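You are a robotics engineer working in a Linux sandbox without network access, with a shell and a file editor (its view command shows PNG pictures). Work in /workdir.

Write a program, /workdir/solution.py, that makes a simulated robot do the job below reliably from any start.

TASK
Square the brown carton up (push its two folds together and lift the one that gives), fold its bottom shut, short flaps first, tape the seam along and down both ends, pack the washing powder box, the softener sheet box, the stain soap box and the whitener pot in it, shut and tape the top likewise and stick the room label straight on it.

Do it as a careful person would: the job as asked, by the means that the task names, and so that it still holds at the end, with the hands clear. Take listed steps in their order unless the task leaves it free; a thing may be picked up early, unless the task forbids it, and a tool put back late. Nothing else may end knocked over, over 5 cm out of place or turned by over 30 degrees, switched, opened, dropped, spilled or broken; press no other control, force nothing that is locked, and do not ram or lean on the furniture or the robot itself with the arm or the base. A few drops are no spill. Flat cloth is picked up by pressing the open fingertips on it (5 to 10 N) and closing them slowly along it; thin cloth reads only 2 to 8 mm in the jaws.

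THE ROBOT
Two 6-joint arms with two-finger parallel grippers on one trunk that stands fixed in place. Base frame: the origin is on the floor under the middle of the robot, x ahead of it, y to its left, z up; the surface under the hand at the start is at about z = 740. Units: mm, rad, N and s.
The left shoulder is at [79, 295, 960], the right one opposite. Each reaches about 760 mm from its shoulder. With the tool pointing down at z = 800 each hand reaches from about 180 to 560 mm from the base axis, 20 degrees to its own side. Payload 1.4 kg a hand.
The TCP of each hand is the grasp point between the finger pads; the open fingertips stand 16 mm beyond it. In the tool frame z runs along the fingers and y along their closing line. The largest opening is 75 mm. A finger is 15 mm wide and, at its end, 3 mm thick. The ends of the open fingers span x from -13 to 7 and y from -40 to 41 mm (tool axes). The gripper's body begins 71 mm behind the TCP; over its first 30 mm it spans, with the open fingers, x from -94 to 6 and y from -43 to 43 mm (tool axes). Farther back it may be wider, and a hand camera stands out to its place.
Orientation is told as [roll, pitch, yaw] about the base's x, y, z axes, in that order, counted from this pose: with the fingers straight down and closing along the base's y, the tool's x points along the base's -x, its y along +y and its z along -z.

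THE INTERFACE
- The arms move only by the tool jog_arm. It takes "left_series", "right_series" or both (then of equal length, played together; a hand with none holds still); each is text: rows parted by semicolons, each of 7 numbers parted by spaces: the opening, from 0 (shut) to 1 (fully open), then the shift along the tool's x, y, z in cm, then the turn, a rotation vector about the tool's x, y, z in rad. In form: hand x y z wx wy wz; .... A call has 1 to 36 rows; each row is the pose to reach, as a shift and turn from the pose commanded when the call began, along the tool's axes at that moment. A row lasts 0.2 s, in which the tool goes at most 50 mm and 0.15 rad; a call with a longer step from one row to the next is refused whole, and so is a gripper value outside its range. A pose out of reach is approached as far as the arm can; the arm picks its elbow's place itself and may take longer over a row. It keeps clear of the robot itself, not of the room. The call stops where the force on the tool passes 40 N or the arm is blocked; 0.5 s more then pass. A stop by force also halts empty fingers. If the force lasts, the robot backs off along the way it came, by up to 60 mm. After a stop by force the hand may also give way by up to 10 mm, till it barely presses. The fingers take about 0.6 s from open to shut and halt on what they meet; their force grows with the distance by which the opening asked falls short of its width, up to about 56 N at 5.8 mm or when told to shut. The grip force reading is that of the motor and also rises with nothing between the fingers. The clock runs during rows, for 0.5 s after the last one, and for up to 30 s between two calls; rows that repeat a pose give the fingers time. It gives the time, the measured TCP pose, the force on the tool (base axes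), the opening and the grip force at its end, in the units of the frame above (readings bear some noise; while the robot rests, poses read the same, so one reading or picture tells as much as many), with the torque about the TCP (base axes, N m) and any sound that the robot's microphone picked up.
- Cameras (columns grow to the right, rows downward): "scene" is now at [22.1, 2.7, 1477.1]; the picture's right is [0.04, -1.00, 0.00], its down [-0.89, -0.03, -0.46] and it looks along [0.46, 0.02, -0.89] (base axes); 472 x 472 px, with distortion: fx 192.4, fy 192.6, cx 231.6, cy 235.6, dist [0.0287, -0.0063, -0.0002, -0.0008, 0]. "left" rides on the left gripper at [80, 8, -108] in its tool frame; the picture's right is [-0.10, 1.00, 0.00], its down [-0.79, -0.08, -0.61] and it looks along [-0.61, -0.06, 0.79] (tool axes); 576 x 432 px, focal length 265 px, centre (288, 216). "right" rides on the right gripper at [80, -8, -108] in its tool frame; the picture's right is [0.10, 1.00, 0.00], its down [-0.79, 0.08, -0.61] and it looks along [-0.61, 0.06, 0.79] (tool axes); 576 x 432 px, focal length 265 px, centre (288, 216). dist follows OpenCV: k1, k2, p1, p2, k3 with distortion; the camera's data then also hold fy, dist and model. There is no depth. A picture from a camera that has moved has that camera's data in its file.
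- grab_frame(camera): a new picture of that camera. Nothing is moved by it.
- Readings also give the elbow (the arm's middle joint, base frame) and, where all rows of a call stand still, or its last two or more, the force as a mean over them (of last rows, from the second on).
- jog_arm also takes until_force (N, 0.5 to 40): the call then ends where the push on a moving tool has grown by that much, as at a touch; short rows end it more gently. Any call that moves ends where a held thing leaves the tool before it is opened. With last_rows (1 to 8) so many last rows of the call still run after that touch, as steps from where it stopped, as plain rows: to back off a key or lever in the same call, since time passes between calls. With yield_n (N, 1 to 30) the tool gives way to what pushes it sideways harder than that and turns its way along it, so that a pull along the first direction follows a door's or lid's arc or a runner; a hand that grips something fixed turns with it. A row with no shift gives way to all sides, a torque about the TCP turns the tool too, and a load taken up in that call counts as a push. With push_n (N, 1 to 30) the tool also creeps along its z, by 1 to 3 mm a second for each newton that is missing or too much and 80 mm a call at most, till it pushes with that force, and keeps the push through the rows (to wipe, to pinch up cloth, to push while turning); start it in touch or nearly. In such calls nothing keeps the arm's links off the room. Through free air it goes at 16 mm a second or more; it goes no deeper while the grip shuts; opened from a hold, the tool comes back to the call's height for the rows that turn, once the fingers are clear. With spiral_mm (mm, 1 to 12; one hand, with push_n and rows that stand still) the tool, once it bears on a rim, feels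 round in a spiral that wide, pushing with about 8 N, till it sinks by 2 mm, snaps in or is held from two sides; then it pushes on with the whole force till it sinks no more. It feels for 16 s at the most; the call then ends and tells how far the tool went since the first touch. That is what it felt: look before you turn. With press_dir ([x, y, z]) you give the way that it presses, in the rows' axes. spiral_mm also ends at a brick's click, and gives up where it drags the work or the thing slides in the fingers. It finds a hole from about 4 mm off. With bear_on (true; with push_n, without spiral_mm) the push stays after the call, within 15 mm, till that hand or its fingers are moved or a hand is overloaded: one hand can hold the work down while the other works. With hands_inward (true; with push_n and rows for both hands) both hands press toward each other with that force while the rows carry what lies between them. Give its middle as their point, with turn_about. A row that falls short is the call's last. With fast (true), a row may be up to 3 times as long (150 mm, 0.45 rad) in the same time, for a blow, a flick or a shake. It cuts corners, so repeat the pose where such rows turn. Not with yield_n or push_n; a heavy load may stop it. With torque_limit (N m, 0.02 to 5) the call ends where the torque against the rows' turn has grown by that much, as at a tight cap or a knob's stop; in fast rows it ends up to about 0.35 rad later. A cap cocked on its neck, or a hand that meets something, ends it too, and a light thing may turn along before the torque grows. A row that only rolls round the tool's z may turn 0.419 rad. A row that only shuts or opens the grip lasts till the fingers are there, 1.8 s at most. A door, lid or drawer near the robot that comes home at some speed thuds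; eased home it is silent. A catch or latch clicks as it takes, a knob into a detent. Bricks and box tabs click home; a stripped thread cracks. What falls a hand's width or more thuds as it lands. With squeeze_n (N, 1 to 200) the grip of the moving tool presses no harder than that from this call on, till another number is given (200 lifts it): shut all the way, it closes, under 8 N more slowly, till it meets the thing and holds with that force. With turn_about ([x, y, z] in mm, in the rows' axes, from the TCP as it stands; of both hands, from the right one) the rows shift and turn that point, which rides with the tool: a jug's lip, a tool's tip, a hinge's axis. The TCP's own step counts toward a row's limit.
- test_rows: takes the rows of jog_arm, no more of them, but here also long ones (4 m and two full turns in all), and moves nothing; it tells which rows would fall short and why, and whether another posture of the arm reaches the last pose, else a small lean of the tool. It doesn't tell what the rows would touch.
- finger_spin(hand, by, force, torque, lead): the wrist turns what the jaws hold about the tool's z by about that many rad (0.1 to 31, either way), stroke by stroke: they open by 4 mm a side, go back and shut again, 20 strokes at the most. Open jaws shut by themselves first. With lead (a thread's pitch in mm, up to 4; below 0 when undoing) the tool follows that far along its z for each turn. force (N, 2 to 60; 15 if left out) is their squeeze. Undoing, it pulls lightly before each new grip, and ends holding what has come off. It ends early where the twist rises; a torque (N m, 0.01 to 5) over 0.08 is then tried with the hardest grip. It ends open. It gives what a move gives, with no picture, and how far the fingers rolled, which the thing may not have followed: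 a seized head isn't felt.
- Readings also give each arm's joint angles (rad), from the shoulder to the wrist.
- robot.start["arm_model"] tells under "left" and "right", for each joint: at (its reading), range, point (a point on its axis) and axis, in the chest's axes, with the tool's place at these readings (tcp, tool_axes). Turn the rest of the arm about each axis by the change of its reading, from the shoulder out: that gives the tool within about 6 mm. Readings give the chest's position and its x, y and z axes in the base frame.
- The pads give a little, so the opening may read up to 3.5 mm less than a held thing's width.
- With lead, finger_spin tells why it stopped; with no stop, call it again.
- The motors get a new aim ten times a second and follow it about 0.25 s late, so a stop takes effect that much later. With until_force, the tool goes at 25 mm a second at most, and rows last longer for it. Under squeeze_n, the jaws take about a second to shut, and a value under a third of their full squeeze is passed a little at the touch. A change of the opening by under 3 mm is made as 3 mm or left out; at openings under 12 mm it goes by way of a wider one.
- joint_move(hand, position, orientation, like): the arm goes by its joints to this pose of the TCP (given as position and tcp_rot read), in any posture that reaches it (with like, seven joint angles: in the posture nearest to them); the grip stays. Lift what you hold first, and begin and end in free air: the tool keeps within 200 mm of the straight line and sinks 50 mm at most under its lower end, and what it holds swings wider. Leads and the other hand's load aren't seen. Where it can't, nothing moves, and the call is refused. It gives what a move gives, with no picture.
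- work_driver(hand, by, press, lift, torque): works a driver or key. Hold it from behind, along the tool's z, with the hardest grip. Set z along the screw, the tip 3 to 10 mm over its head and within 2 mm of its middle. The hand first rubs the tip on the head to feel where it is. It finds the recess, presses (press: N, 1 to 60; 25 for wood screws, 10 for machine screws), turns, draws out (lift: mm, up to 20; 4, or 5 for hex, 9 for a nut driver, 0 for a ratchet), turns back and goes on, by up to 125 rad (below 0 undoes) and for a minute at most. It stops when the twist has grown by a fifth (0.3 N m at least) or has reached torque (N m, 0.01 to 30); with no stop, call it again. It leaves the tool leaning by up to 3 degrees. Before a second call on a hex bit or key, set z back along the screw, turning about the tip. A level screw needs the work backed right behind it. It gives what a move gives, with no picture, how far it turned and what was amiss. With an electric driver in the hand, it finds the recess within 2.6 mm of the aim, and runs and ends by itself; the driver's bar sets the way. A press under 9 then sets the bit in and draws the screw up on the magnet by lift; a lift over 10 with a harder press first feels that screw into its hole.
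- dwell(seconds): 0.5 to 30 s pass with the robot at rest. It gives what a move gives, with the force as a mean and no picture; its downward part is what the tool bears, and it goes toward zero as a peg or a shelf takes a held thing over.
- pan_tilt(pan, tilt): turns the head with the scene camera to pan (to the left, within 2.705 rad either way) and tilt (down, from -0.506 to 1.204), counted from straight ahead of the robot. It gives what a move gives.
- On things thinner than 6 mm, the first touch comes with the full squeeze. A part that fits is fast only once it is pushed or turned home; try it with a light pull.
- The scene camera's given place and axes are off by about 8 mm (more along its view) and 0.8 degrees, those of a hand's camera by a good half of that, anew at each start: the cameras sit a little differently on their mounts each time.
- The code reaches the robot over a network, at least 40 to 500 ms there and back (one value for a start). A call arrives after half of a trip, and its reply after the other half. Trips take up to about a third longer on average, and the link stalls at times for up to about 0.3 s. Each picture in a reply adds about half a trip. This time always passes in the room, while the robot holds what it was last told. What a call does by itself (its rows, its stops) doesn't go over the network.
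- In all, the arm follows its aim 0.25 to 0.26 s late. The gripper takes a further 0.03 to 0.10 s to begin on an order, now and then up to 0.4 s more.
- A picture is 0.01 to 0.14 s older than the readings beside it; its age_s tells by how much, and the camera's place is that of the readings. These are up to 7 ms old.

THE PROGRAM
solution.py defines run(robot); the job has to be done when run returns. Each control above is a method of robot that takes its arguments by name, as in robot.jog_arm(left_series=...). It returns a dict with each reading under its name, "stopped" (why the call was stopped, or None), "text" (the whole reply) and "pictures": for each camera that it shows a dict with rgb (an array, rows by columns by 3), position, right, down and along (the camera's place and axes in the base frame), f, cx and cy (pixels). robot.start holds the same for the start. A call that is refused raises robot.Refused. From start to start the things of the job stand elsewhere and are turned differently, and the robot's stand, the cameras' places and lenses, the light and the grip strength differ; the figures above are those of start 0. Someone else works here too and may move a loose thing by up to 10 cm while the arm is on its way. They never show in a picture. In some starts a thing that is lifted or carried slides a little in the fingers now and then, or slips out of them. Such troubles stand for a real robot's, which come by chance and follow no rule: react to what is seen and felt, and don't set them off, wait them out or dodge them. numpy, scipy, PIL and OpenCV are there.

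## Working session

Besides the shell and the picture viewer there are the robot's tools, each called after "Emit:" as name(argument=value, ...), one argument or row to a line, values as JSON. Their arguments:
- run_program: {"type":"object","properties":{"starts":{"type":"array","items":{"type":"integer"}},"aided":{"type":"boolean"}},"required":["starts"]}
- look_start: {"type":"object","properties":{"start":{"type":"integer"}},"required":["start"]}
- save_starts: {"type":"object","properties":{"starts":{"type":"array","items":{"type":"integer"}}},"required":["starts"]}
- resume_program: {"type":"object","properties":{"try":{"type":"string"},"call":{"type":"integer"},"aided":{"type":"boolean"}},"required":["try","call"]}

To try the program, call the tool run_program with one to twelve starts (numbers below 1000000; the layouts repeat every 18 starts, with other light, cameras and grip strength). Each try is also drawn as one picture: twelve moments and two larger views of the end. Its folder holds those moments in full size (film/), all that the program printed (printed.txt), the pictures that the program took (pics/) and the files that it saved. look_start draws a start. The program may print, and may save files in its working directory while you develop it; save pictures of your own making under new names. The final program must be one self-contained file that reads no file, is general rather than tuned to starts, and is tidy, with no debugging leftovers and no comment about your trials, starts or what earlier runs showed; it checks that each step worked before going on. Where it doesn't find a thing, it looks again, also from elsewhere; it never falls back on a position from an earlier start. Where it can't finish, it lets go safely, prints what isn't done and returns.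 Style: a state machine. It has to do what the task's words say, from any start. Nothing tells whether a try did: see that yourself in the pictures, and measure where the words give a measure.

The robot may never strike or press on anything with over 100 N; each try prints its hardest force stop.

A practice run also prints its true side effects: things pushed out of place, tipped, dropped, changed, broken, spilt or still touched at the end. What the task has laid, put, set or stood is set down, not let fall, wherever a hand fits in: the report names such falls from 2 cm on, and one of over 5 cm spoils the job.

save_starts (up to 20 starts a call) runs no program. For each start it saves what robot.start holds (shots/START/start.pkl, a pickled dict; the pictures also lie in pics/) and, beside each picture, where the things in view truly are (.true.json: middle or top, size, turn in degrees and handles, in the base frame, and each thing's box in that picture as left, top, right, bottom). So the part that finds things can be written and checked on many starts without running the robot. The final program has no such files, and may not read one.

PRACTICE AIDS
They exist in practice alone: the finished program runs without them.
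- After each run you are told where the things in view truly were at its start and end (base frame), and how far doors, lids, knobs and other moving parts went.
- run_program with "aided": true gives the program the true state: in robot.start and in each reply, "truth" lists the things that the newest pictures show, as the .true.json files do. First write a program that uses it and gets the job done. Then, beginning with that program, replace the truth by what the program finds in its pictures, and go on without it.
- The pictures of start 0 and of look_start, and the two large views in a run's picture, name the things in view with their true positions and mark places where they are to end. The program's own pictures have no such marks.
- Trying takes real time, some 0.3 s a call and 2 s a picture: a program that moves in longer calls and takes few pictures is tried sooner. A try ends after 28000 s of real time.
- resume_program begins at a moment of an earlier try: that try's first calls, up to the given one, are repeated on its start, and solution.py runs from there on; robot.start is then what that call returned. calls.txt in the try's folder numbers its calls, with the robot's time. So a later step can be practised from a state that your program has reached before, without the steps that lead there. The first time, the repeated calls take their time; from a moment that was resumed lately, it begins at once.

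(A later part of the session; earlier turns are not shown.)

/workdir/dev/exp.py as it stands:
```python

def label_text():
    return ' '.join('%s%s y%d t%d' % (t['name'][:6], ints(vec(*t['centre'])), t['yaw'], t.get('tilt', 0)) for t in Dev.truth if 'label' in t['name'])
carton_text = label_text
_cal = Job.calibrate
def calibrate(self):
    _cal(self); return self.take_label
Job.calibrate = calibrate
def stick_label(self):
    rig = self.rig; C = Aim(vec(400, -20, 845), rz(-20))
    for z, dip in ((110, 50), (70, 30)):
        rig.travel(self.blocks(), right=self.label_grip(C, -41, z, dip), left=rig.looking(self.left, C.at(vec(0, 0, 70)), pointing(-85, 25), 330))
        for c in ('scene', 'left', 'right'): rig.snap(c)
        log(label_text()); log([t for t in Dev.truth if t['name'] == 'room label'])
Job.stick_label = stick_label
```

```bash
cd /workdir && cat src/c_rig.py src/h_label.py src/y_recover.py src/z_run.py
```

```text
# ---------------------------------------------------------------- the robot

ROW_SHIFT, ROW_TURN, ROWS_PER_CALL = 48.0, 0.145, 36
HEAD_TILT = 1.1
ARM_MARGIN = 35
# Ways round things: so high over the start, so high over the goal, and there so far aside and back.
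DETOURS = ((0, 0, 0, 0), (70, 0, 0, 0), (0, 70, 0, 0), (70, 70, 0, 0), (60, 60, 110, 0), (140, 140, 0, 0),
           (110, 0, 0, 90), (0, 110, 0, 90), (120, 120, 200, 0), (0, 120, 200, 0), (120, 0, 200, 0))


class Rig:
    """Moves both arms in true coordinates and takes pictures with the true camera poses."""

    def __init__(self, robot):
        self.robot = robot
        self.left, self.right = Arm('left', 1, robot.start), Arm('right', -1, robot.start)
        self.arms = {'left': self.left, 'right': self.right}
        self.scene_error = np.zeros(6)
        self.whites = {}
        self.fixed = [PLATFORM, MAST]
        self.heard = Counter()
        self.unsure = set()
        self.settings = {}

    def call(self, control, **arguments):
        try:
            reply = getattr(self.robot, control)(**arguments)
        except self.robot.Refused as refusal:
            raise Trouble(f'{control} was refused: {refusal}')
        if 'left_position' in reply:
            for arm in self.arms.values():
                arm.read(reply)
        for line in reply['text'].split('\n'):
            if line.startswith('heard'):
                self.heard.update(line.replace(',', ' ').split()[1:])
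        return reply

    def wait(self, seconds):
        self.call('dwell', seconds=seconds)

    def move(self, pace=40, rows=1, hold=1, gliding=False, **aims):
        """Go straight from aim to aim, by at most pace mm a row and in at least so many rows for each.

        The jaws go to their new opening at once or, gliding, along with the hand.
        """
        aims = {name: way if isinstance(way, list) else [way] for name, way in aims.items()}
        last = {name: self.arms[name].aim for name in aims}
        for name in aims:
            self.arms[name].extra = np.zeros(3)
        steps = []
        for targets in zip(*aims.values()):
            targets = {name: replace(aim, gap=last[name].gap) if aim.gap is None else aim
                       for name, aim in zip(aims, targets)}
            count = max([rows] + [int(np.ceil(max(norm(aim.p - last[name].p) / pace,
                                                  norm(to_rotvec(last[name].R.T @ aim.R)) / 0.12)))
                                  for name, aim in targets.items()])
            steps += [{name: last[name].towards(aim, (k + 1) / count, gliding) for name, aim in targets.items()}
                      for k in range(count)]
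            last = targets
        self.play(steps + steps[-1:] * hold)

    def play(self, steps):
        """Send steps, each a dict of aims, as rows."""
        for step in steps:
            for name, aim in step.items():
                if joints_for(self.arms[name].side, aim.p, aim.R)[1] < -0.12:
                    raise Trouble(f'the {name} hand cannot reach {np.round(aim.p)}')
        for _ in range(8):
            steps = self.send(steps)
            if not steps:
                return
        raise Trouble('the arms keep stopping')

    def send(self, steps):
        """Play steps and give back those that are left after a harmless stop."""
        arms = [self.arms[name] for name in steps[0]]
        rows, last = [], [Aim(*arm.sent) for arm in arms]
        for index, step in enumerate(steps):
            poses = [Aim(*arm.command(step[arm.name]), step[arm.name].gap) for arm in arms]
            count = int(max(max(norm(b.p - a.p) / ROW_SHIFT, norm(to_rotvec(a.R.T @ b.R)) / ROW_TURN)
                            for a, b in zip(last, poses))) + 1
            rows += [(index, [a.towards(b, (k + 1) / count) for a, b in zip(last, poses)]) for k in range(count)]
            last = poses
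        for first in range(0, len(rows), ROWS_PER_CALL):
            part = rows[first:first + ROWS_PER_CALL]
            series = {}
            for i, arm in enumerate(arms):
                p, R = arm.sent
                series[arm.name + '_series'] = '; '.join(
                    ' '.join(f'{value:.5f}' for value in (min(1, poses[i].gap / OPEN), *((poses[i].p - p) @ R / 10),
                                                          *to_rotvec(R.T @ poses[i].R))) for _, poses in part)
            reply = self.call('jog_arm', **series, **self.settings)
            self.settings = {}
            for arm, pose in zip(arms, part[-1][1]):
                arm.sent, arm.aim = (pose.p, pose.R), steps[part[-1][0]][arm.name]
            if 'out of reach' in reply['text']:
                self.unsure.update(arm.name for arm in arms)
            if reply['stopped']:
                for arm in arms:
                    arm.start_afresh(arm.aim.gap)
                    self.unsure.add(arm.name)
                if 'left the tool' not in reply['text']:
                    raise Trouble(f'the arm was stopped: {reply["stopped"]}')
                row = int(reply['text'].split('stopped in row ')[1].split()[0].strip(':;,'))
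                return steps[part[min(row, len(part)) - 1][0]:]
        return []

    def grip(self, arm, force=200):
        """Shut a hand where it is, with no more than that force from now on."""
        self.settings = dict(squeeze_n=force)
        self.move(rows=6, **{arm.name: replace(arm.aim, gap=PINCH)})

    def track(self, rows=2, pressing=False, beside=(), **aims):
        """Go to aims, making up for the distance by which each hand has lagged; gives the worst lag.

        A hand that is pressing lags along its force for a good reason. Aims beside them are sent as they are.
        """
        extras = {name: self.arms[name].extra for name in aims}
        self.move(rows=rows, hold=0, gliding=True, **dict(beside),
                  **{name: aim.shifted(extras[name]) for name, aim in aims.items()})
        worst = 0
        for name, aim in aims.items():
            arm, force = self.arms[name], aim.load[:3]
            lag = aim.at(arm.work_point) - arm.now().at(arm.work_point)
            if pressing and force.any():
                lag -= unit(force) * (lag @ unit(force))
            arm.extra = np.clip(extras[name] + 0.6 * lag, -30, 30)
            worst = max(worst, norm(lag))
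        return worst

    def follow(self, repeats=0, rows=2, pressing=False, patience=0, holder=None, **aims):
        """Track aims one after another. Where the hands lag, the last one is repeated, and with patience any.

        A holder is the hand that keeps the work in place. It gives under the push, and the aims go along with it.
        """
        stations, beside, drift = list(zip(*aims.values())), {}, np.zeros(3)
        held = holder.staying() if holder else None
        for targets in stations:
            last = targets is stations[-1] and repeats
            for _ in range(1 + (repeats if last else patience)):
                if holder:
                    force = held.load[:3] - 0.6 * targets[0].load[:3] * (1, 1, 0)
                    beside = {holder.name: put(held.at(TIP), held.R, held.gap, force)}
                shifted = {name: aim.shifted(drift) for name, aim in zip(aims, targets)}
                lag = self.track(rows, pressing, beside, **shifted)
                if holder:
                    drift = (holder.now().at(TIP) - held.at(TIP)) * (1, 1, 0)
                if max(lag, 0.8 * norm(drift)) > 32:
                    raise Trouble('something is in the way of a hand')
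                if lag < (3 if last else 8):
                    break
        return drift

    def resync(self, arm):
        """Make sure which pose the robot takes as commanded. Near to its own body, that has to wait."""
        arm.start_afresh(arm.aim.gap)
        with suppress(Trouble):
            self.call('joint_move', hand=arm.name, position=arm.told[0].tolist(), orientation=arm.told[1].tolist(),
                      like=np.insert(arm.q, 2, 0).tolist())
            self.unsure.discard(arm.name)

    def route(self, arm, stations, count):
        """Aims along straight lines in joint angles."""
        angles = np.array([joints_for(arm.side, aim.p, aim.R)[0] for aim in stations])
        way = np.r_[0, np.cumsum(np.abs(np.diff(angles, axis=0) * (2.5, 2.5, 2, 1, 1, 1)).max(1) + 1e-6)]
        count = count or max(2, int(way[-1] / 0.11) + 1)
        return [Aim(*chain(arm.side, vec(*(np.interp(s, way, column) for column in angles.T)))[2:], stations[-1].gap)
                for s in np.linspace(0, way[-1], count + 1)[1:]]

    def plan(self, goals, blocks):
        """Routes that keep clear of the blocks and of the other arm, and by how much they fall short of that."""
        blocks = self.fixed + blocks
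        weights = [2] + [0.65 if block is PLATFORM else 1 for block in blocks]
        starts = {name: arm.aim.slack() for name, arm in self.arms.items()}

        def rooms(step):
            poses = {**starts, **step}
            apart = ball_gap(*(self.arms[name].balls(poses[name]) for name in poses)) - ARM_MARGIN
            return np.hstack([apart] + [self.arms[name].clearances(step[name], blocks) * weights for name in step])

        needed = np.minimum(25, np.minimum(rooms({name: starts[name] for name in goals}), rooms(goals)) - 4)
        best = None
        for rise, fall, aside, back in DETOURS:
            stations = {}
            for name, goal in goals.items():
                out = vec(-back, self.arms[name].side * aside, 0)
                stations[name] = [starts[name], starts[name].shifted(UP * rise + out * (rise > 0)),
                                  goal.shifted(UP * fall + out * (fall > 0)), goal]
            count = max(len(self.route(self.arms[name], way, 0)) for name, way in stations.items())
            routes = {name: self.route(self.arms[name], way, count) for name, way in stations.items()}
            spare = min((rooms(dict(zip(routes, step))) - needed).min() for step in zip(*routes.values()))
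            if best is None or spare > best[0]:
                best = spare, routes
            if spare >= 0:
                break
        return best

    def travel(self, blocks, **goals):
        """Bring hands through free air to their goals."""
        for name in self.unsure & set(goals):
            self.resync(self.arms[name])
        spare, routes = self.plan(goals, blocks)
        if spare < -12 and len(goals) > 1:
            for name in sorted(goals, key=lambda n: -self.plan({n: goals[n]}, blocks)[0]):
                self.travel(blocks, **{name: goals[name]})
        elif spare < -20:
            raise Trouble(f'no free way for the {list(goals)[0]} hand')
        else:
            self.move(pace=45, **routes)

    def snap(self, camera):
        """A picture as the robot gives it, with the robot's own parts marked."""
        view = View(self.call('grab_frame', camera=camera)['pictures'][camera])
        if camera == 'scene':
            view.mounted = view.position, view.axes
            seen = view.nudged(self.scene_error)
        else:
            arm = self.arms[camera]
            _, _, p, R = chain(arm.side, arm.q)
            view.angles = arm.q - PLAY * arm.way
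            view.mounted = (view.position - p) @ R, R.T @ view.axes
            seen = self.hand_view(arm, view, arm.offset, arm.mount)
        solids = [grid(np.linspace(-100, 150, 6), np.linspace(-425, 425, 30), (860, 890))]
        for arm in self.arms.values():
            now = arm.now()
            solids += arm.hand_parts(now)[:4 if arm.name == camera else 5]
            for link in arm.link_balls(now).reshape(3, 7, 4)[:0 if arm.name == camera else 3]:
                solids.append((link[:, None, :3] + link[:, None, 3:] * grid(*[(-0.8, 0.8)] * 3)).reshape(-1, 3))
        seen.hide(solids, 2 if camera == 'scene' else 6)
        seen.white = self.whites.get(camera, seen.white)
        return seen

    @staticmethod
    def hand_view(arm, view, offset, mount):
        _, _, p, R = chain(arm.side, view.angles + offset)
        return view.posed(p + R @ view.mounted[0], R @ view.mounted[1]).nudged(mount)

    @staticmethod
    def looking(arm, target, R, distance, angle=17):
        """The aim that shows a target to the hand's camera, clear of the fingers."""
        return put(target, R, OPEN, point=arm.camera() + distance * vec(-sin(angle), 0, cos(angle)))

    def parked(self, name):
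        side = self.arms[name].side
        return Aim(vec(230, 480 * side, 1000), tool(0, 0, 40 * side))


    # ------------------------------------------------------------ the label

    @staticmethod
    def see_label(view):
        """The label on its feeder in a picture from above: x, y and yaw, or None."""
        places = grid(range(350, 820, 7), range(-640, -100, 7), [LABEL_LEVEL])
        likeness = {yaw: label_likeness(view, places, yaw) for yaw in range(-42, 43, 7)}
        yaw = max(likeness, key=lambda turn: likeness[turn].max())
        guess = np.r_[places[likeness[yaw].argmax(), :2], yaw]
        fit = fit_outlines(lambda x: label_scene([view], lying_label(*x)), guess, (6, 6, 5),
                           (8, 5, 3, 3, 3)[2 * view.from_above:])
        return fit.x if likeness[yaw].max() > 0.12 and fit.good(0.5, 6) else None

    @staticmethod
    def label_grip(label, x, z, gap=PINCH, dip=25):
        """The right fingertips at a place in the label's frame, one over the other and pointing along it."""
        return put(label.at(vec(x, 0, z)), label.R @ pointing(0, dip, -90), gap)

    def take_label(self):
        """Pinch the end of the label that overhangs the feeder, and lift the label off."""
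        rig = self.rig
        self.park('right')
        self.look_at_carton()
        place = self.search('label', self.see_label, self.right, ((520, -380), (600, -300)))
        rig.travel(self.blocks(), right=self.label_grip(lying_label(*place), -75, 75, 50))
        view = rig.snap('right')
        fit = fit_outlines(lambda x: label_scene([view], lying_label(*x)), np.r_[place, 0], (12, 12, 3, 8),
                           (25, 16, 10, 6, 4, 3))
        if not fit.good(0.5, 15):
            raise Trouble('the label is not where it was')
        label = lying_label(*fit.x)
        rig.move(pace=20, hold=0, right=self.label_grip(label, -80, 10, 50))
        rig.follow(1, right=[self.label_grip(label, x, 0, 50) for x in (-70, -55, -41)])
        rig.grip(self.right)
        rig.move(pace=12, right=[self.label_grip(label, -38, 30), self.label_grip(label, -50, 85)])
        if rig.snap('right').light(label.p + grid((20, 35), (-30, -20), [0]) @ label.R.T) > 0.9:
            raise Trouble('the label is still on the feeder')
        hanging = grid([0], (-38, 38), [0]), grid([80], (-38, 38), [-70])
        self.right.carry(np.vstack(hanging) @ pointing(0, 25, -90) + TIP)
        rig.travel(self.blocks(), right=self.right.aim.shifted(vec(460 - self.right.aim.p[0], 0, 40)))
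        return self.stick_label

    def label_spot(self):
        """Where the label belongs: along the seam, on the left half of the top."""
        return Aim(self.carton.at(0, 30, LID - 4), self.carton.R)

    def stick_label(self):
        """Lay the label on the carton from its free end on, and hold it there while the right hand lets go."""
        rig, spot = self.rig, self.label_spot()

        def holding(z, force=0):
            return put(spot.at(vec(22, 0, z)), spot.R @ pointing(-85, 50), CLOSED, -force * UP)

        rig.travel(self.blocks(), right=self.label_grip(spot, -15, 105, dip=30))
        self.right.carry()
        rig.follow(1, right=[self.label_grip(spot, -15, 85, dip=30)])
        rig.follow(right=[self.label_grip(spot, x, z, dip=30) for x, z in
                          ((-15, 72), (-18, 60), (-26, 46), (-34, 32), (-40, 18), (-43, 6))], rows=3)
        rig.travel(self.blocks(), left=holding(50))
        rig.follow(left=[holding(20), holding(9, 1), holding(3, 3), holding(0, 7)], rows=3, pressing=True)
        rig.move(rows=4, right=self.label_grip(spot, -43, 10, 14, 30))
        rig.move(pace=10, right=self.label_grip(spot, -80, 16, 14, 30))
        rig.move(left=holding(50), hold=0)
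        self.stand_back('left')
        rig.move(right=self.label_grip(spot, -85, 90, 14, 30), hold=0)
        self.park('right')
        return self.press_label

    def see_stuck_label(self):
        """The label on the carton as seen from above, and by how much it is askew."""
        view, spot = self.rig.snap('scene'), self.label_spot()

        def lying(x):
            return spot.carry(Aim(vec(x[0], x[1], 0), rz(x[2])))

        def scene(x):
            return label_scene([view], lying(x))

        guess = best_overlap(scene, grid(range(-50, 51, 10), range(-50, 31, 10), range(-40, 41, 8)))
        fit = fit_outlines(scene, guess, (8, 8, 6), (3, 3, 3))
        if not fit.good(0.4, 6):
            raise Trouble('the label is not on the carton')
        return lying(fit.x), fit.x[2]

    def press_label(self):
        """Press the label down from its middle to both ends."""
        rig = self.rig
        label, _ = self.see_stuck_label()
        carton = self.carton

        def dab(x, z, force=0):
            return put(label.at(vec(x, 0, z)), carton.R @ tool(0, -18), 44, -force * UP)

        rig.travel(self.blocks(), left=dab(0, 60))
        for x in (0, 22, 44, -22, -44):
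            rig.follow(left=[dab(x, 22)])
            rig.follow(left=[dab(x, 0, 6)], rows=3, pressing=True)
            rig.move(left=dab(x, 22), hold=0)
        rig.move(left=dab(x, 70), hold=0)
        self.park()
        self.look_at_carton()
        if abs(self.see_stuck_label()[1]) < 10:
            self.finish('sticking the label on straight')
        return None

    # ------------------------------------------------------------ trouble

    def advance(self, step):
        """Do a step and give the next one. After trouble, that is one from which the job can be taken up again."""
        try:
            return step()
        except (Trouble, ValueError, cv2.error) as trouble:
            print(f'{step.__name__}: {trouble}')
        self.tries[step.__name__] += 1
        hopeless = self.tries[step.__name__] > TRIES
        if step == self.give_up:
            return None if hopeless else step
        if step == self.back_off:
            return self.give_up if hopeless else step
        self.resume = self.give_up if hopeless else self.remedy(step)
        return self.back_off

    def remedy(self, step):
        """The step to go on with after this one went wrong."""
        if self.left.taken_at:
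            return self.stow_good
        if self.right.taken_at:
            return self.lay_gun_down if step not in (self.take_label, self.stick_label) else self.stick_label
        remedies = {
            self.survey: (self.calibrate, self.place_flat, self.open_carton),
            self.hang_tube: (self.stand_up, self.square_up),
            self.hold_long_flap: (self.fold_short_flaps, self.fold_long_flaps, self.fold_short_top_flaps,
                                  self.fold_right_top_flap, self.hold_right_top_flap),
            self.hold_right_top_flap if self.packed else self.fold_long_flaps: (self.hold_long_flap,
                                                                                self.fold_left_top_flap),
            self.after_taping: (self.tape_far_end, self.tape_seam, self.tape_near_end, self.lay_gun_down),
            self.check_turn: (self.tip_over, self.turn_upright),
            self.tip_over: (self.check_turn,),
            self.hold_far_flap: (self.bend_near_flap_out,),
            self.check_good: (self.pick_good, self.stow_good),
            self.press_label: (self.stick_label,)}
        return next((remedy for remedy, steps in remedies.items() if step in steps), step)

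    def draw_back(self, *arms):
        """Stop pushing, let go of all but what is carried, and lift the hands as far as they have room."""
        self.rig.move(rows=4, **{arm.name: replace(arm.staying(), gap=arm.aim.gap)
                                 if arm.taken_at or arm.aim.gap == CLOSED else replace(arm.staying(), gap=OPEN)
                                 for arm in arms})
        for arm in sorted(arms, key=lambda arm: arm.side):
            here = arm.aim.slack()
            if here.p[2] < TABLE + 260:
                ways = [[here.shifted(30 * UP), here.shifted(vec(ahead, 0, rise))]
                        for rise in (130, 100, 70, 40) for ahead in (0, -30, 30)]
                way = max(ways, key=lambda way: min(12, arm.room(way[1], self.rig.fixed)))
                self.rig.move(pace=25, **{arm.name: way})

    def back_off(self):
        """Take away the hands, but for those that must keep their hold for the step that follows."""
        holding = {self.take_tube: self.left, self.hang_tube: self.right}.get(self.resume)
        free = [arm for arm in self.rig.arms.values() if arm is not holding]
        self.places.clear()
        self.draw_back(*free)
        self.stand_back(*(arm.name for arm in free))
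        if self.resume == self.stow_good:
            self.look_at_carton()
        return self.resume

    def give_up(self):
        """Set down what is carried where it was taken, and leave the job as it is, with the hands clear."""
        for name, arm in self.rig.arms.items():
            if arm.taken_at:
                self.rig.travel(self.blocks(), **{name: arm.taken_at.shifted(80 * UP)})
                self.rig.move(pace=20, **{name: arm.taken_at})
                arm.carry()
        self.draw_back(self.left, self.right)
        self.park()
        return None


def run(robot):
    job = Job(robot)
    step = job.get_ready
    while step:
        step = job.advance(step)
    print('Not done: ' + '; '.join(job.to_do) + '.' if job.to_do else 'The job is done.')
```

```bash
cd /workdir && sed -n 1,330p src/d_job.py
```

```text
# ---------------------------------------------------------------- the job

FOLD = (LONG + SHORT) / 2 - 1
STANDING = TABLE + FLAP + HEIGHT / 2
CREASE_LEAN = {NEAR: 24, FAR: 14}
# A finger's way over the near flap: inward, up, opening, lean and force.
FOLD_DOWN = ((18, 50, OPEN, 31, 3), (30, 43, OPEN, 29, 4), (40, 31, OPEN, 27, 4.5), (47, 16, OPEN, 25, 4.5),
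             (48, 0, OPEN, 24, 4), (46, -9, 64, 24, 5), (44, -9, 53, 24, 5))
FOLD_FROM_UPRIGHT = ((-38, 60, OPEN, 35, 0), (-8, 55, OPEN, 35, 0), (7, 53, OPEN, 33, 2)) + FOLD_DOWN
FOLD_FROM_OUTSIDE = ((-88, 62, CLOSED, 0, 0), (-86, 20, CLOSED, 0, 0), (-58, 26, CLOSED, 0, 2), (-42, 42, CLOSED, 5, 3),
                     (-24, 50, CLOSED, 12, 3), (-8, 54, 30, 22, 3), (7, 53, 60, 28, 3)) + FOLD_DOWN
# The same over the far flap: inward, up, opening, tilt and force.
FAR_FOLD = ((-30, 98, 20, 52, 0), (-32, 64, CLOSED, 38, 0), (-12, 62, CLOSED, 36, 0), (8, 61, CLOSED, 34, 3),
            (25, 57, CLOSED, 30, 4), (38, 50, CLOSED, 26, 4.5), (48, 40, CLOSED, 21, 4.5), (55, 27, CLOSED, 15, 4.5),
            (57, 13, CLOSED, 10, 4.5), (55, 1, 25, 8, 4.5))
OFF_FLAP = ((53, 25, OPEN, 0, 6), (70, 95, OPEN, 3, 42), (45, 100, CLOSED, 3, 48))
LONG_FOLD = ((-35, 62, 0), (-12, 60, 0), (0, 60, 2), (12, 59, 4), (24, 54, 5), (36, 44, 5), (45, 31, 5), (51, 16, 5),
             (53, 4, 5))
LONG_HOLDING = ((45, 4, 10), (42, 4, 16))
LID = HEIGHT / 2 + 4
END = LONG / 2 + 14
GUN_WEIGHT, GRIP_STIFFNESS, TAPE_PRESS = 4.0, 35.0, 8.0
CLAMP_FORCE, GOODS_SQUEEZE = 4.0, 14
PACK_LEAN, FLOOR = -11, HEIGHT / 2 - 3
HANDLE = vec(-50, -17, 0)
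DRAG_GRIP = Aim(vec(-74, -17, 3), tool(0, 8))
WORK_GRIP = Aim(HANDLE + 8 * vec(sin(15), 0, -cos(15)), frame(vec(sin(15), 0, -cos(15)), EX))
SEEN_TIPS = np.array([(4.3, -39.1, 16), (4.3, 39.1, 16)])
TRIES = 6
PARTS = ('squaring the carton up', 'folding its bottom shut', 'taping its bottom', 'packing the four goods',
         'shutting its top', 'taping its top', 'sticking the label on straight')


class Job:
    """The steps of the job. Each step checks its result and returns the step that comes next."""

    def __init__(self, robot):
        self.rig = Rig(robot)
        self.left, self.right = self.rig.left, self.rig.right
        self.flat = None
        self.sightings = []
        self.carton = None
        self.marked, self.busy = False, np.zeros((0, 2))
        self.spot = vec(400, -35, TABLE)
        self.pinched_at = 20
        self.label = None
        self.gun_home = None
        self.gun_rest = None
        self.hold = None
        self.roller_shift, self.give = np.zeros(3), np.zeros(3)
        self.brace = None
        self.laid = None
        self.packed = []
        self.good_hold = None
        self.places = {}
        self.tries = Counter()
        self.resume = None
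        self.to_do = list(PARTS)

    # ------------------------------------------------------------ getting ready

    def finish(self, part):
        if part in self.to_do:
            self.to_do.remove(part)

    def blocks(self):
        return [LOW_THINGS] + ([self.carton.bulk()] if self.carton else [])

    def park(self, *names):
        self.rig.travel(self.blocks(), **{name: replace(self.rig.parked(name), gap=self.rig.arms[name].aim.gap)
                                          for name in names or self.rig.arms})

    def search(self, name, see, arm, spots):
        """Look for a thing from above and, if need be, at these spots with a hand's camera."""
        rig = self.rig
        found = see(rig.snap('scene'))
        for x, y in spots:
            if found is None:
                aim = rig.looking(arm, vec(x, y, TABLE), tool(0, -22, -30 * arm.side), 400)
                rig.travel(self.blocks(), **{arm.name: aim})
                found = see(rig.snap(arm.name))
        if found is None:
            raise Trouble(f'the {name} is not to be seen')
        return found

    def get_ready(self):
        self.rig.call('pan_tilt', pan=0, tilt=HEAD_TILT)
        self.rig.unsure.update(self.rig.arms)
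        self.park()
        self.rig.whites['scene'] = table_grey([self.rig.snap('scene')])
        return self.survey

    @staticmethod
    def see_flat(view):
        """Where the flat carton lies in a picture: x, y and yaw, or None."""
        def scene(x):
            return [(view.nudged(vec(0, 0, x[3], 0, 0, 0)), flat_faces(*x[:3]), CARD_FACE)]

        def slots(x):
            lines = grid([*range(-112, -55, 6), *range(58, 115, 6)], range(27, 44, 2), [12]) @ rz(x[2]).T
            light = view.sample(view.brightness(), view.project(lines + (x[0], x[1], TABLE))).reshape(-1, 9)
            return np.median(np.ptp(light, axis=1))

        for points in view.patches(BROWN, TABLE + 12, 35000)[:3]:
            (x, y), (a, b), angle = cv2.minAreaRect(points[:, :2].astype(np.float32))
            around = grid(range(-45, 31, 15), range(-60, 61, 15), range(-12, 13, 6), [0])
            around += x, y, wrap(angle + 90 * (a > b), 180), 0
            fit = fit_outlines(scene, best_overlap(scene, around), (20, 20, 6, 8),
                               (16, 12, 8, 5, 3, 3)[2 * view.from_above:])
            if fit.good(0.45, 14):
                turned = np.r_[fit.x[:2], wrap(fit.x[2] + 180)]
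                return turned if slots(turned) > 1.5 * slots(fit.x) else fit.x[:3]
        return None

    def find_flat(self):
        self.flat = self.search('flat carton', self.see_flat, self.left, ((400, 0), (330, 120), (480, 120)))

    def calibration_aims(self, arm, count):
        """Poses that show the flat carton from very different postures."""
        middle = vec(*self.flat[:2], TABLE)
        aims = [self.rig.looking(arm, middle, pointing(-arm.side * azimuth, dip, roll), distance)
                for azimuth, dip, roll, distance in grid((0, 35, 70, 100), (30, 50, 70), (-80, -40, 0, 40, 80),
                                                         (320, 400))]
        aims = [aim for aim in aims if arm.room(aim, self.rig.fixed + self.blocks()) > 30
                and PLATFORM.distance(np.linspace(aim.at(arm.camera()), middle - 70 * EX, 20)).min() > 15]
        angles = np.array([joints_for(arm.side, aim.p, aim.R)[0] for aim in aims]) * (2, 2, 2, 1, 1, 0.6)
        apart = np.linalg.norm(angles[:, None] - angles, axis=2)
        chosen = [int(apart.sum(1).argmin())]
        while len(chosen) < count:
            chosen.append(int(apart[chosen].min(0).argmax()))
        order = min(itertools.permutations(chosen), key=lambda way: apart[way[:-1], way[1:]].sum())
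        return [aims[i] for i in order]

    def photograph_flat(self, count):
        """Pictures of the flat carton from all cameras."""
        rig, views = self.rig, {}
        for name, arm in rig.arms.items():
            views[name], lags = [], []
            for aim in self.calibration_aims(arm, count):
                rig.travel(self.blocks(), **{name: aim})
                views[name].append(rig.snap(name))
                lags.append((joints_for(arm.side, *arm.sent)[0] - arm.q) * arm.way)
            self.park(name)
            arm.friction = np.clip((np.median(lags, axis=0) * 2 + arm.friction) / 3, 0.6 * FRICTION, 1.4 * FRICTION)
            rig.whites[name] = table_grey(views[name])
            for view in views[name]:
                view.white = rig.whites[name]
        views['scene'] = rig.snap('scene')
        flat = self.see_flat(views['scene'])
        if flat is None or (np.abs(flat - self.flat) > (8, 8, 4)).any():
            raise Trouble('the carton is not where it was')
        return flat, views

    def calibrate(self):
        """Find the errors of joints and cameras from pictures of the flat carton, as found and as placed."""
        rig = self.rig
        sightings = self.sightings + [self.photograph_flat(7 if self.sightings else 5)]
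        taken = {name: [view for _, views in sightings for view in views[name]] for name in rig.arms}
        tips = {name: fingertips(views) for name, views in taken.items()}

        def scene(x):
            items = []
            for (_, views), flat in zip(sightings, x[30:].reshape(-1, 3)):
                faces = flat_faces(*flat)
                items.append((views['scene'].posed(*views['scene'].mounted).nudged(x[24:30]), faces, CARD_FACE))
                for (name, arm), own in zip(rig.arms.items(), x[:24].reshape(2, 12)):
                    items += [(rig.hand_view(arm, view, own[:6] / 1000, own[6:]), faces, CARD_FACE)
                              for view in views[name]]
            return items

        def tip_misses(x):
            misses = [taken[name][0].posed(*taken[name][0].mounted).nudged(own[6:]).project(SEEN_TIPS) - tips[name]
                      for name, own in zip(rig.arms, x[:24].reshape(2, 12))]
            return np.tile(np.ravel(misses), 8)

        spread = np.r_[([25] * 6 + [3, 3, 8, 5, 5, 5]) * 2, 4, 4, 7, 8, 8, 8, [20, 20, 5] * len(sightings)]
        guess = np.r_[np.zeros(30), np.ravel([flat for flat, _ in sightings])]
        fit = fit_outlines(scene, guess, spread, (45, 35, 25, 18, 12, 8, 5, 3, 3), tip_misses)
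        if not fit.good(0.5):
            raise Trouble('the pictures of the carton do not agree')
        self.sightings, rig.scene_error = sightings, fit.x[24:30]
        for arm, own in zip(rig.arms.values(), fit.x[:24].reshape(2, 12)):
            arm.offset, arm.mount = own[:6] / 1000, own[6:]
            arm.aim = replace(arm.now(), gap=arm.aim.gap)
        return self.survey

    def survey(self):
        """See from above how things lie."""
        self.park()
        view = self.rig.snap('scene')
        self.find_flat()
        self.map_table(view)
        self.label = self.see_label(view)
        if not self.sightings:
            return self.calibrate
        return self.slide_gun_aside if len(self.sightings) > 1 and self.gun_home is None else self.place_flat

    def map_table(self, view):
        """Note where the table is taken up by other things than the carton, and where the board leans.

        What lies close to the carton's left cannot be told from its edge, so it is kept from the last time.
        """
        light = cv2.GaussianBlur(np.log(view.brightness() + 0.05), (0, 0), 0.7)
        marked = np.hypot(*np.gradient(light)) > 0.045
        marked |= np.linalg.norm(cv2.GaussianBlur(view.chroma(), (0, 0), 1.2), axis=2) > 0.13
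        ignored = cv2.dilate(view.paint(flat_faces(*self.flat)), np.ones((13, 13), np.uint8))
        marked &= cv2.dilate(view.hidden | ignored, np.ones((3, 3), np.uint8)) == 0
        _, labels, stats, _ = cv2.connectedComponentsWithStats(marked.astype(np.uint8))
        marked &= stats[labels, cv2.CC_STAT_AREA] > 20
        on_the_left = np.arange(marked.shape[1]) < view.project(vec(*self.flat[:2], TABLE))[0, 0]
        self.marked = marked = marked | self.marked & (ignored > 0) & on_the_left
        points = view.on_level(np.argwhere(marked)[:, ::-1].astype(float), TABLE)[:, :2]
        self.busy = points[(np.abs(points - (480, 0)) < (320, 550)).all(1)]
        ahead = self.busy[(self.busy[:, 0] > 480) & (np.abs(self.busy[:, 1] + 60) < 120), 0]
        if len(ahead):
            foot = vec(np.percentile(ahead, 2), -60, TABLE)
            self.rig.fixed = [PLATFORM, MAST, Block(foot + ry(40) @ vec(40, 0, 160), ry(40), vec(40, 270, 170))]

    def free_place(self, wish, leeway, areas):
        """The place nearest to the wish around which these areas (least x and y, greatest x and y) are bare."""
        def cost(place):
            off = self.busy - place
            return norm(place - wish) + sum(np.maximum(0, np.c_[off - area[:2], area[2:] - off].min(1)).sum()
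                                            for area in np.array(areas))
        return min(grid(*(np.arange(-way, way + 1, 10) for way in leeway)) + wish, key=cost)

    # ------------------------------------------------------------ squaring the carton

    def opening_place(self, right_room=280):
        """Where the flat carton lies free, with room for the hands at its folds."""
        return self.free_place(vec(400, -60), (10, 90),
                               [(-135, -min(200, right_room), 135, 200), (-45, -right_room, 70, 235)])

    def place_flat(self):
        """Slide the flat carton under two fingertips to where there is room to open it."""
        goal = self.opening_place()
        self.spot = vec(*self.free_place(vec(400, -35), (0, 30), [(-125, -100, 135, 100)]), TABLE)
        for _ in range(10):
            x, y, yaw = self.flat
            if np.abs(goal - (x, y)).max() < 12 and abs(yaw) < 3:
                return self.open_carton if len(self.sightings) > 1 else self.calibrate
            turn, start = float(np.clip(-yaw, -28, 28)), vec(x, y, TABLE)
            ahead = float(np.clip((400 - x) / 2, -35, 55))

            def tips(t, height, press=0):
                aims = {}
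                for name, arm in self.rig.arms.items():
                    first = start + rz(-turn / 2) @ vec(ahead, arm.side * 100, 0)
                    last = vec(*goal, TABLE) + rz(turn / 2) @ vec(ahead, arm.side * 100, 0)
                    force = press * (0.5 * (t > 0) * unit(last - first) - UP)
                    R = tool(0, -10, turn * (t - 0.5) - arm.side * 10)
                    aims[name] = put(first + (last - first) * t + UP * height, R, CLOSED, force)
                return aims

            self.rig.travel(self.blocks(), **tips(0, 100))
            self.rig.move(**tips(0, 25))
            self.rig.move(rows=3, **tips(0, 11, 6))
            self.rig.move(pace=15, rows=2, hold=2, **tips(1, 11, 6))
            self.rig.move(rows=2, hold=0, **tips(1, 14))
            self.rig.move(rows=3, hold=0, **tips(1, 100))
            self.stand_back()
            self.find_flat()
        raise Trouble('the flat carton does not slide')

    def stand_back(self, *names):
        """Take hands out of the view from above."""
        goals = {}
        for name in names or self.rig.arms:
            arm = self.rig.arms[name]
            goals[name] = Aim(vec(370, self.spot[1] + arm.side * 290, 960), tool(0, -15, -10 * arm.side))
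        self.rig.travel(self.blocks(), **goals)

    def open_carton(self):
        """Push the two folds together, lift the left one and bring it up until the tube stands on a short wall.

        The right fold rests a little above the table. It gives most easily to a fingertip's edge at its middle,
        so one right finger stands on the table and holds the other at that height.
        """
        rig, Y = self.rig, rz(self.flat[2])
        side, middle = Y[:, 1], vec(*self.flat[:2], TABLE)
        jaws, tilt = ((17, 23), (14, 23), (CLOSED, 5), (21, 23))[self.tries['opening'] % 4]
        self.tries['opening'] += 1

        def at(y, z, x=-20):
            return middle + Y @ vec(x, y, z)

        def lifter(out, height, force=(0, 0, 0)):
            return put(at(FOLD + out - height ** 2 / 440, height), Y @ tool(-30), 40, force, finger(40))

        def pusher(out, height, force=(0, 0, 0)):
            return put(at(-FOLD - 3 - out, height + jaws * sin(tilt)), Y @ ry(-6) @ tool(tilt), jaws, force,
                       finger(jaws))

        def tips():
            return [arm.now().at(finger(arm.width)) for arm in (self.left, self.right)]

        def outs():
            return (tips()[0] - middle) @ side - FOLD, (middle - tips()[1]) @ side - FOLD - 3

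        def squeeze(push, height):
            flex = 0.3 * (push - 7)
            rig.move(rows=2, left=lifter(left_out - flex, height, push * (UP * (height - 20) / 370 - side)),
                     right=pusher(right_out - flex, floor, push * (side - 0.1 * UP)))
            if sum(outs()) < left_out + right_out - 20 - 2 * flex:
                raise Trouble('a finger slipped over its fold')

        def raised(corner, push, shift=0.0, lift=0.0, lean=5.0):
            foot = at(-FOLD - 4 + shift + lift * cos(corner), lift)
            top = at(-FOLD + SHORT + shift + LONG * cos(corner), 2 + LONG * sin(corner), -20 * ramp(corner, 90, 45))
            grip = top - (2 + 14 * ramp(corner, 45, 95)) * (side * cos(corner) + UP * sin(corner))
            along, k, early = unit(foot - top), ramp(corner, 18, 90), ramp(corner, 40, 18)
            wide, narrow = 40 + 26 * ramp(corner, 45, 80), CLOSED + (jaws - CLOSED) * early
            lean += (tilt - 5) * early
            return dict(left=put(grip + 2 * side * ramp(corner, 45, 95), Y @ ry(-25 * k) @ tool(-30), wide,
                                 push * along, finger(wide)),
                        right=put(foot + UP * narrow * sin(lean), Y @ ry(-6 - 4 * k) @ tool(lean), narrow,
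                                  -push * (along @ side) * side + (2 if lift else -2) * UP, finger(narrow)))

        rig.travel(self.blocks(), left=lifter(20, 100), right=pusher(20, 100))
        rig.move(left=lifter(14, 25), right=pusher(16, 25))
        rig.move(rows=3, left=lifter(12, 0, -3 * UP), right=pusher(14, 0, -3 * UP))
        floor = tips()[1][2] - TABLE - jaws * sin(tilt)
        if max(floor, tips()[0][2] - TABLE) > 5:
            raise Trouble('a finger did not get down to the table')
        for _ in range(2):
            left_out, right_out = outs()
            slack = max(0, left_out + right_out + 6) / 2
            rig.move(rows=4, left=lifter(left_out - slack, 0, -7 * side - 2.5 * UP),
                     right=pusher(right_out - slack, 0, 7 * side - 2.5 * UP))
```

```bash
cd /workdir && ls runs/134_start54 && ls runs/134_start54/pics | tail -50 | tr '\n' ' ' && echo && tail -30 runs/134_start54/calls.txt | cut -c1-150; ls runs/134_start70/pics | grep png | tr '\n' ' '; cat dev/build.py; ls dev tmp | tr '\n' ' '
```

```text
calls.txt
film
film.png
pics
printed.txt
solution.py
432_left.json 432_left.png 438_left.json 438_left.png 439_scene.json 439_scene.png 442_scene.json 442_scene.png 444_left.json 444_left.png 450_left.json 450_left.png 451_scene.json 451_scene.png 454_scene.json 454_scene.png 456_left.json 456_left.png 462_left.json 462_left.png 463_scene.json 463_scene.png 466_scene.json 466_scene.png 468_left.json 468_left.png 474_left.json 474_left.png 475_scene.json 475_scene.png 478_scene.json 478_scene.png 480_left.json 480_left.png 486_left.json 486_left.png 487_scene.json 487_scene.png 490_scene.json 490_scene.png 492_left.json 492_left.png 498_left.json 498_left.png 499_scene.json 499_scene.png 502_scene.json 502_scene.png 504_left.json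 504_left.png 
445 931.7 s jog_arm
446 936.0 s jog_arm
447 940.2 s jog_arm
448 940.4 s grab_frame
449 940.8 s grab_frame
450 949.0 s jog_arm
451 950.1 s jog_arm
452 950.3 s grab_frame
453 956.7 s jog_arm
454 956.9 s grab_frame
455 958.8 s jog_arm
456 960.7 s jog_arm
457 962.8 s jog_arm
458 967.4 s jog_arm
459 971.5 s jog_arm
460 971.8 s grab_frame
461 972.1 s grab_frame
462 980.3 s jog_arm
463 981.5 s jog_arm
464 981.7 s grab_frame
465 988.1 s jog_arm
466 988.3 s grab_frame
467 990.2 s jog_arm
468 992.1 s jog_arm
469 994.2 s jog_arm
470 998.6 s jog_arm
471 1000.3 s jog_arm
472 1002.2 s jog_arm
473 1004.1 s jog_arm
474 1009.5 s jog_arm
000_left.png 000_right.png 000_scene.png 007_scene.png 009_scene.png 010_scene.png 014_left.png 017_left.png 020_left.png 022_left.png 025_left.png 028_left.png 034_right.png 036_right.png 039_right.png 042_right.png 045_right.png 048_scene.png 056_scene.png 057_scene.png 061_left.png 064_left.png 066_left.png 069_left.png 071_left.png 074_left.png 079_right.png 082_right.png 084_right.png 087_right.png 089_right.png 093_scene.png 099_scene.png 100_scene.png 103_left.png 106_left.png 108_left.png 111_left.png 113_left.png 115_left.png 121_right.png 124_right.png 126_right.png 128_right.png 131_right.png 133_scene.png 138_scene.png 139_scene.png 142_left.png 144_left.png 147_left.png 149_left.png 151_left.png 153_left.png 159_right.png 162_right.png 164_right.png 166_right.png 168_right.png 170_scene.png 175_scene.png 176_scene.png 179_left.png 181_left.png 184_left.png 186_left.png 188_left.png 190_left.png 196_right.png 198_right.png 200_right.png 203_right.png 205_right.png 207_scene.png 212_scene.png 213_scene.png 216_left.png 218_left.png 220_left.png 223_left.png 225_left.png 227_left.png 233_right.png 235_right.png 237_right.png 239_right.png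 241_right.png 243_scene.png 248_scene.png 249_scene.png 252_left.png 254_left.png 256_left.png 258_left.png 260_left.png 263_left.png 268_right.png 270_right.png 272_right.png 275_right.png 277_right.png 279_scene.png """build.py [final | STOP_AT] [exp]: writes solution.py"""
import sys,glob
src=''.join(open(f).read() for f in sorted(glob.glob('/workdir/src/[a-y]_*.py')))
args=sys.argv[1:]; exp=open('/workdir/dev/exp.py').read() if 'exp' in args else ''
arg=([a for a in args if a!='exp' and ':' not in a]+[''])[0]; faults=([a for a in args if ':' in a]+[''])[0]
if arg=='final': out=src+open('/workdir/src/z_run.py').read()
else:
    open('/workdir/dev/prog.py','w').write(src+open('/workdir/dev/harness.py').read().replace('@STOP@',arg).replace('@FAULTS@',faults)+exp)
    out="import sys\nsys.path.insert(0,'/workdir/dev')\nsys.dont_write_bytecode=True\nimport shutil; shutil.copy('/workdir/dev/prog.py','prog.py')\nfrom prog import run\n"
open('/workdir/solution.py','w').write(out)
dev: __pycache__ build.py col.py dry.py dry2.py ed.py exp.py fit.py frc.py gun.py harness.py lg.py lg2.py lib.py lib0.py mont.py off.py prog.py st.py stubs.py tl.py vis.py  tmp: a.png after.txt ar.py b.png b39.py base.txt bd.py bd2.py before.txt c.png c39.py c_12_009_left.png c_12_011_left.png c_12_013_left.png c_12_015_left.png c_12_017_left.png c_12_019_left.png c_12_022_left.png c_12_024_left.png c_12_026_left.png c_12_028_left.png c_12_030_left.png c_12_032_left.png c_12_035_left.png c_12_037_left.png c_12_039_left.png c_12_041_left.png c_12_043_left.png c_12_045_left.png c_12_049_right.png c_12_051_right.png c_12_053_right.png c_12_055_right.png c_12_057_right.png c_12_059_right.png c_12_062_right.png c_12_064_right.png c_12_066_right.png c_12_068_right.png c_12_070_right.png c_12_072_right.png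 c_12_075_right.png c_12_077_right.png c_12_079_right.png c_12_081_right.png c_12_083_right.png c_12_085_right.png c_15_009_left.png c_15_011_left.png c_15_013_left.png c_15_015_left.png c_15_017_left.png c_15_019_left.png c_15_022_left.png c_15_024_left.png c_15_026_left.png c_15_028_left.png c_15_030_left.png c_15_032_left.png c_15_035_left.png c_15_037_left.png c_15_039_left.png c_15_041_left.png c_15_043_left.png c_15_045_left.png c_15_049_right.png c_15_051_right.png c_15_053_right.png c_15_055_right.png c_15_057_right.png c_15_059_right.png c_15_062_right.png c_15_064_right.png c_15_066_right.png c_15_068_right.png c_15_070_right.png c_15_072_right.png c_15_075_right.png c_15_077_right.png c_15_079_right.png c_15_081_right.png c_15_083_right.png c_15_085_right.png c_4_009_left.png c_4_011_left.png c_4_013_left.png c_4_015_left.png c_4_017_left.png c_4_019_left.png c_4_022_left.png c_4_024_left.png c_4_026_left.png c_4_028_left.png c_4_030_left.png c_4_032_left.png c_4_035_left.png c_4_037_left.png c_4_039_left.png c_4_041_left.png c_4_043_left.png c_4_045_left.png c_4_049_right.png c_4_051_right.png c_4_053_right.png c_4_055_right.png c_4_057_right.png c_4_059_right.png c_4_062_right.png c_4_064_right.png c_4_066_right.png c_4_068_right.png c_4_070_right.png c_4_072_right.png c_4_075_right.png c_4_077_right.png c_4_079_right.png c_4_081_right.png c_4_083_right.png c_4_085_right.png cal.pkl cal.py cal1.py cal2.py cal3.py cal4.py cal5.py cal6.py cl.py colr.py e1.py e2.py e3.py e4.py e5.py ends.py f.txt f2.py far.py flip.py fr.py g1.py g2.py g3.py g4.py g43.py g5.py gr.py ins.py jl.py kin.py lab.py lab2.py labels.png lay.py m.jpg m.png m2.png near.py o.png o2.png ob.py pe.py pot.py pre.py probe.py prog_old.py q1.py r.py refused.py s.py s057.py s1.py s2.py s3.py s4.py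 s5.py s6.py scan.py scenes0.png scenes1.png seen.py sf.py t.py t1.py t2.py t3.py t4.py t5.py tip.py top.py toptape.py toptape2.py tray.py why.py why_0.txt why_1.txt why_12.txt why_2.txt why_3.txt why_4.txt why_5.txt why_6.txt 
```

```bash
cd /workdir && python - <<'E'
import cv2,numpy as np
r='runs/134_start54/pics/'
a=[cv2.imread(r+f) for f in ('432_left.png','444_left.png')]
s=cv2.imread(r+'442_scene.png'); s=cv2.resize(s[150:330,60:300],None,fx=2.4,fy=2.4,interpolation=cv2.INTER_CUBIC)
r='runs/134_start70/pics/'
b=[cv2.resize(cv2.imread(r+f)[130:310,120:360],None,fx=2.4,fy=2.4,interpolation=cv2.INTER_CUBIC) for f in ('009_scene.png','048_scene.png','093_scene.png')]
cv2.imwrite('tmp/o.png',np.vstack([np.hstack(a+[s]),np.hstack(b)]))
E
cat dev/harness.py | head -120
```

```text
# ================================================================ practice harness
import glob, os, pickle, sys, time, traceback
np.set_printoptions(precision=1, suppress=True, linewidth=220)
DRY = bool(os.environ.get('DRY'))
STOP_AT = os.environ.get('STOP_AT') or '@STOP@'
LOG = None
def log(*a):
    print(*a, file=LOG, flush=True)
class Dev:
    loud = not os.environ.get('FROM')
    plays = 0; n = 0; truth = []; pics = 0; job = None; clock = 0; reply = None; step = ''; data = []
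def T(name):
    for t in Dev.truth:
        if t['name'] in (name, 'brown carton ' + name): return t
def carton_text():
    o = []; head = ''
    for t in Dev.truth:
        n = t['name']
        if n.startswith('brown carton ') and 'now' in t:
            k = ''.join(w[0] if w != 'bottom' else 'B' for w in n.split()[2:]); v = t['now']
            if k == 'bw': k, v = 'lw', 180 - v
            if k == 'rw': k = 'lw'
            if abs(v) > 2.5 and not any(x.startswith(k + '=') for x in o): o.append('%s=%d' % (k, v))
    f, b, l, r = T('brown carton'), T('back wall'), T('left wall'), T('right wall')
    if f and b: head = 'mid(%d,%d,%d)' % tuple((vec(*f['centre']) + vec(*b['centre'])) / 2)
    elif l and r: head = 'mid(%d,%d,%d)' % tuple((vec(*l['centre']) + vec(*r['centre'])) / 2)
    else: head = ' '.join('%s(%d,%d,%d)' % (k, *t['centre']) for k, t in zip('FBLR', (f, b, l, r)) if t)
    if f: head += ' y%d t%d' % (f['yaw'], f['tilt'])
    if Dev.job and 'label' in Dev.step:
        o = ['%s%s y%d t%d %s' % (t['name'][:6], ints(vec(*t['centre'])), t['yaw'], t.get('tilt', 0), ints(t.get('foot_top_z', []))) for t in Dev.truth if t['name'] == 'room label']
    return head + ' ' + ' '.join(sorted(o))
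def true_gun(model):
    t = T('red tape gun')
    if not t or 'handles' not in t: return None
    from scipy.optimize import least_squares
    c, h = vec(*t['centre']), vec(*t['handles'][0])
    def f(w):
        R = from_rotvec(w) @ model.R
        return np.r_[c + R @ vec(-93, -17.5, 0) - h, 2 * (np.degrees(np.arccos(np.clip(R[2, 2], -1, 1))) - t['tilt']), w * 3]
    return Aim(c, from_rotvec(least_squares(f, np.zeros(3)).x) @ model.R)
def ints(v): return str(np.round(v).astype(int).tolist()).replace(' ', '')
def pushed(arm, point):
    places, axes, p, R = chain(arm.side, arm.q + arm.offset); now = Aim(p, R)
    tau = STIFFNESS * (joints_for(arm.side, *arm.sent)[0] - arm.q - arm.friction * arm.way) - (axes * np.cross(now.at(arm.weight_at) - places, arm.weight * UP)).sum(1) / 1000
    J = np.cross(axes, now.at(point) - places) / 1000; w = 1 / (STIFFNESS * arm.friction)
    return np.linalg.lstsq(np.vstack([J * w[:, None], np.eye(3) / 10]), np.r_[tau * w, 0, 0, 0], rcond=None)[0]
def gun_text():
    job = Dev.job; arm = job.right; g = arm.now().carry(job.hold); t = true_gun(g); C = job.carton; a = arm.aim.carry(job.hold)
    loc = lambda p: (p - C.centre) @ C.R - LID * UP
    s = 'G%s b%.0f roll%.0f f%s' % (ints(job.roller_now()), np.degrees(np.arctan2(-g.R[2, 0], g.R[2, 1])), -np.degrees(np.arcsin((t or g).R[2, 2])), ints(pushed(arm, job.hold.at(ROLLER)) @ C.R))
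    if t: s += ' true%s' % ints(loc(t.at(ROLLER)))
    return s
def caller():
    for f in traceback.extract_stack()[::-1]:
        if f.name in vars(Job) and f.name not in ('steer',) and not f.name.startswith('_'): return '%s:%d' % (f.name[:9], f.lineno)
    return 'exp'
_call = Rig.call
def call(self, control, **a):
    r = _call(self, control, **a); Dev.n += 1
    if 'truth' in r: Dev.truth = r['truth']
    if 'left_position' in r: Dev.reply = {k: v for k, v in r.items() if k not in ('pictures', 'truth')}; Dev.clock = r.get('clock', 0)
    extra = [l[:140] for l in r['text'].split('\n') if not l.startswith(('stops so far', 'clock', 'left_', 'right_', 'left joints', 'right joints', 'chest', 'head'))]
    if control == 'jog_arm' and not DRY: Dev.pending = True
    Dev.last = control, [h for h in self.arms if h + '_series' in a], extra
    if control != 'jog_arm' and control != 'grab_frame' and not DRY: log(Dev.n, caller(), control, a.get('camera', ''), carton_text() if control == 'dwell' else '')
    elif extra and not DRY: log('  #', Dev.n, extra)
    return r
Rig.call = call
_play = Rig.play
FAULTS = [f.split(':') for f in (os.environ.get('FAULTS') or '@FAULTS@').split(',') if ':' in f]
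def play(self, steps):
    Dev.plays += 1
    for f in FAULTS:
        if f[0] == Dev.step and int(f[1]) == Dev.plays: FAULTS.remove(f); raise Trouble('injected')
    if DRY: dry_check(self, steps)
    try: _play(self, steps)
    finally:
        if not DRY:
            for h in steps[0]:
                a = self.arms[h]; Dev.data.append((Dev.n, caller(), h, joints_for(a.side, *a.sent)[0], a.q.copy(), a.way.copy(), a.friction.copy(), a.aim.load.copy(), a.weight, a.force.copy(), len(steps)))
        if not DRY and not caller().startswith(('calibrate', 'park', 'stand_bac')):
            o = []
            for h in steps[0]:
                arm = self.arms[h]; n, a = arm.now(), arm.aim
                o.append('%s%s e%s r%.0f w%.0f F%.0f' % (h[0], np.round(n.at(TIP)).astype(int).tolist(), np.round(n.at(TIP) - a.at(TIP)).astype(int).tolist(), np.degrees(norm(to_rotvec(n.R @ a.R.T))), arm.width, norm(arm.force)))
            if Dev.job.hold is not None and 'right' in steps[0]: o[-1 if list(steps[0])[-1] == 'right' else 0] = gun_text()
            log(Dev.n, caller(), *[x.replace(', ', ',') for x in o], carton_text())
Rig.play = play
def dry_check(rig, steps):
    job = Dev.job; o = []
    for h in steps[0]:
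        arm = rig.arms[h]; m = [joints_for(arm.side, s[h].p, s[h].R)[1] for s in steps]; r = [min((b.distance(B[:, :3]) - B[:, 3]).min() for b in rig.fixed) for B in (arm.balls(s[h]) for s in steps)]
        if min(m) < .06: i = int(np.argmin(m)); o.append('%s ik %.2f@%d/%d %s' % (h[0], min(m), i, len(m), np.round(joints_for(arm.side, steps[i][h].p, steps[i][h].R)[0], 2).tolist()))
        if min(r) < 10:
            a = steps[int(np.argmin(r))][h]; L = arm.link_balls(a)[3:]
            D = np.array([[b.distance(P).min() for P in arm.hand_parts(a)][:6] + [999] * (not len(arm.carried)) + [(b.distance(L[:, :3]) - L[:, 3]).min()] for b in rig.fixed]); i, j = np.unravel_index(D.argmin(), D.shape)
            o.append('%s room %d %s-%s' % (h[0], min(r), 'ffbwcgl'[j], 'PMB'[i]))
        ghost = copy.copy(arm); ghost.carried = arm.carried[:0]; C = [Aim(*ghost.command(s[h]), s[h].gap) for s in steps]
        r = [(PLATFORM.distance(B[:, :3]) - B[:, 3]).min() for B in map(ghost.balls, C)]
        if min(r) < 14: o.append('%s cmd %d' % (h[0], min(r)))
        if job.carton and os.environ.get('BOX'):
            r = [min((b.distance(B[:, :3]) - B[:, 3]).min() for b in job.carton.panels()[6:]) for B in (arm.balls(s[h]) for s in steps)]
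            if min(r) < 10: o.append('%s box %d' % (h[0], min(r)))
    cur = {h: a.aim for h, a in rig.arms.items()}
    aa = min(ball_gap(*(rig.arms[h].balls({**cur, **s}[h]) for h in cur)) for s in steps[::2] + steps[-1:])
    if aa < 55: o.append('arms %d' % aa)
    if o and Dev.loud: print('   ', caller(), '; '.join(o))
_snap = Rig.snap
def snap(self, camera):
    v = _snap(self, camera)
    if not DRY:
        w = copy.copy(v); w.rgb = v.rgb.astype(np.uint8)
        pickle.dump((w, Dev.truth, {h: a.now() for h, a in self.arms.items()}, Dev.job.carton, Dev.job.hold), open('view_%03d_%s.pkl' % (Dev.n, camera), 'wb'))
    return v
Rig.snap = snap
_plan = Rig.plan
def plan(self, goals, blocks):
    r = _plan(self, goals, blocks)
    if r[0] < 0: (print if DRY else log)('    plan', caller(), list(goals), 'spare %.0f' % r[0])
```

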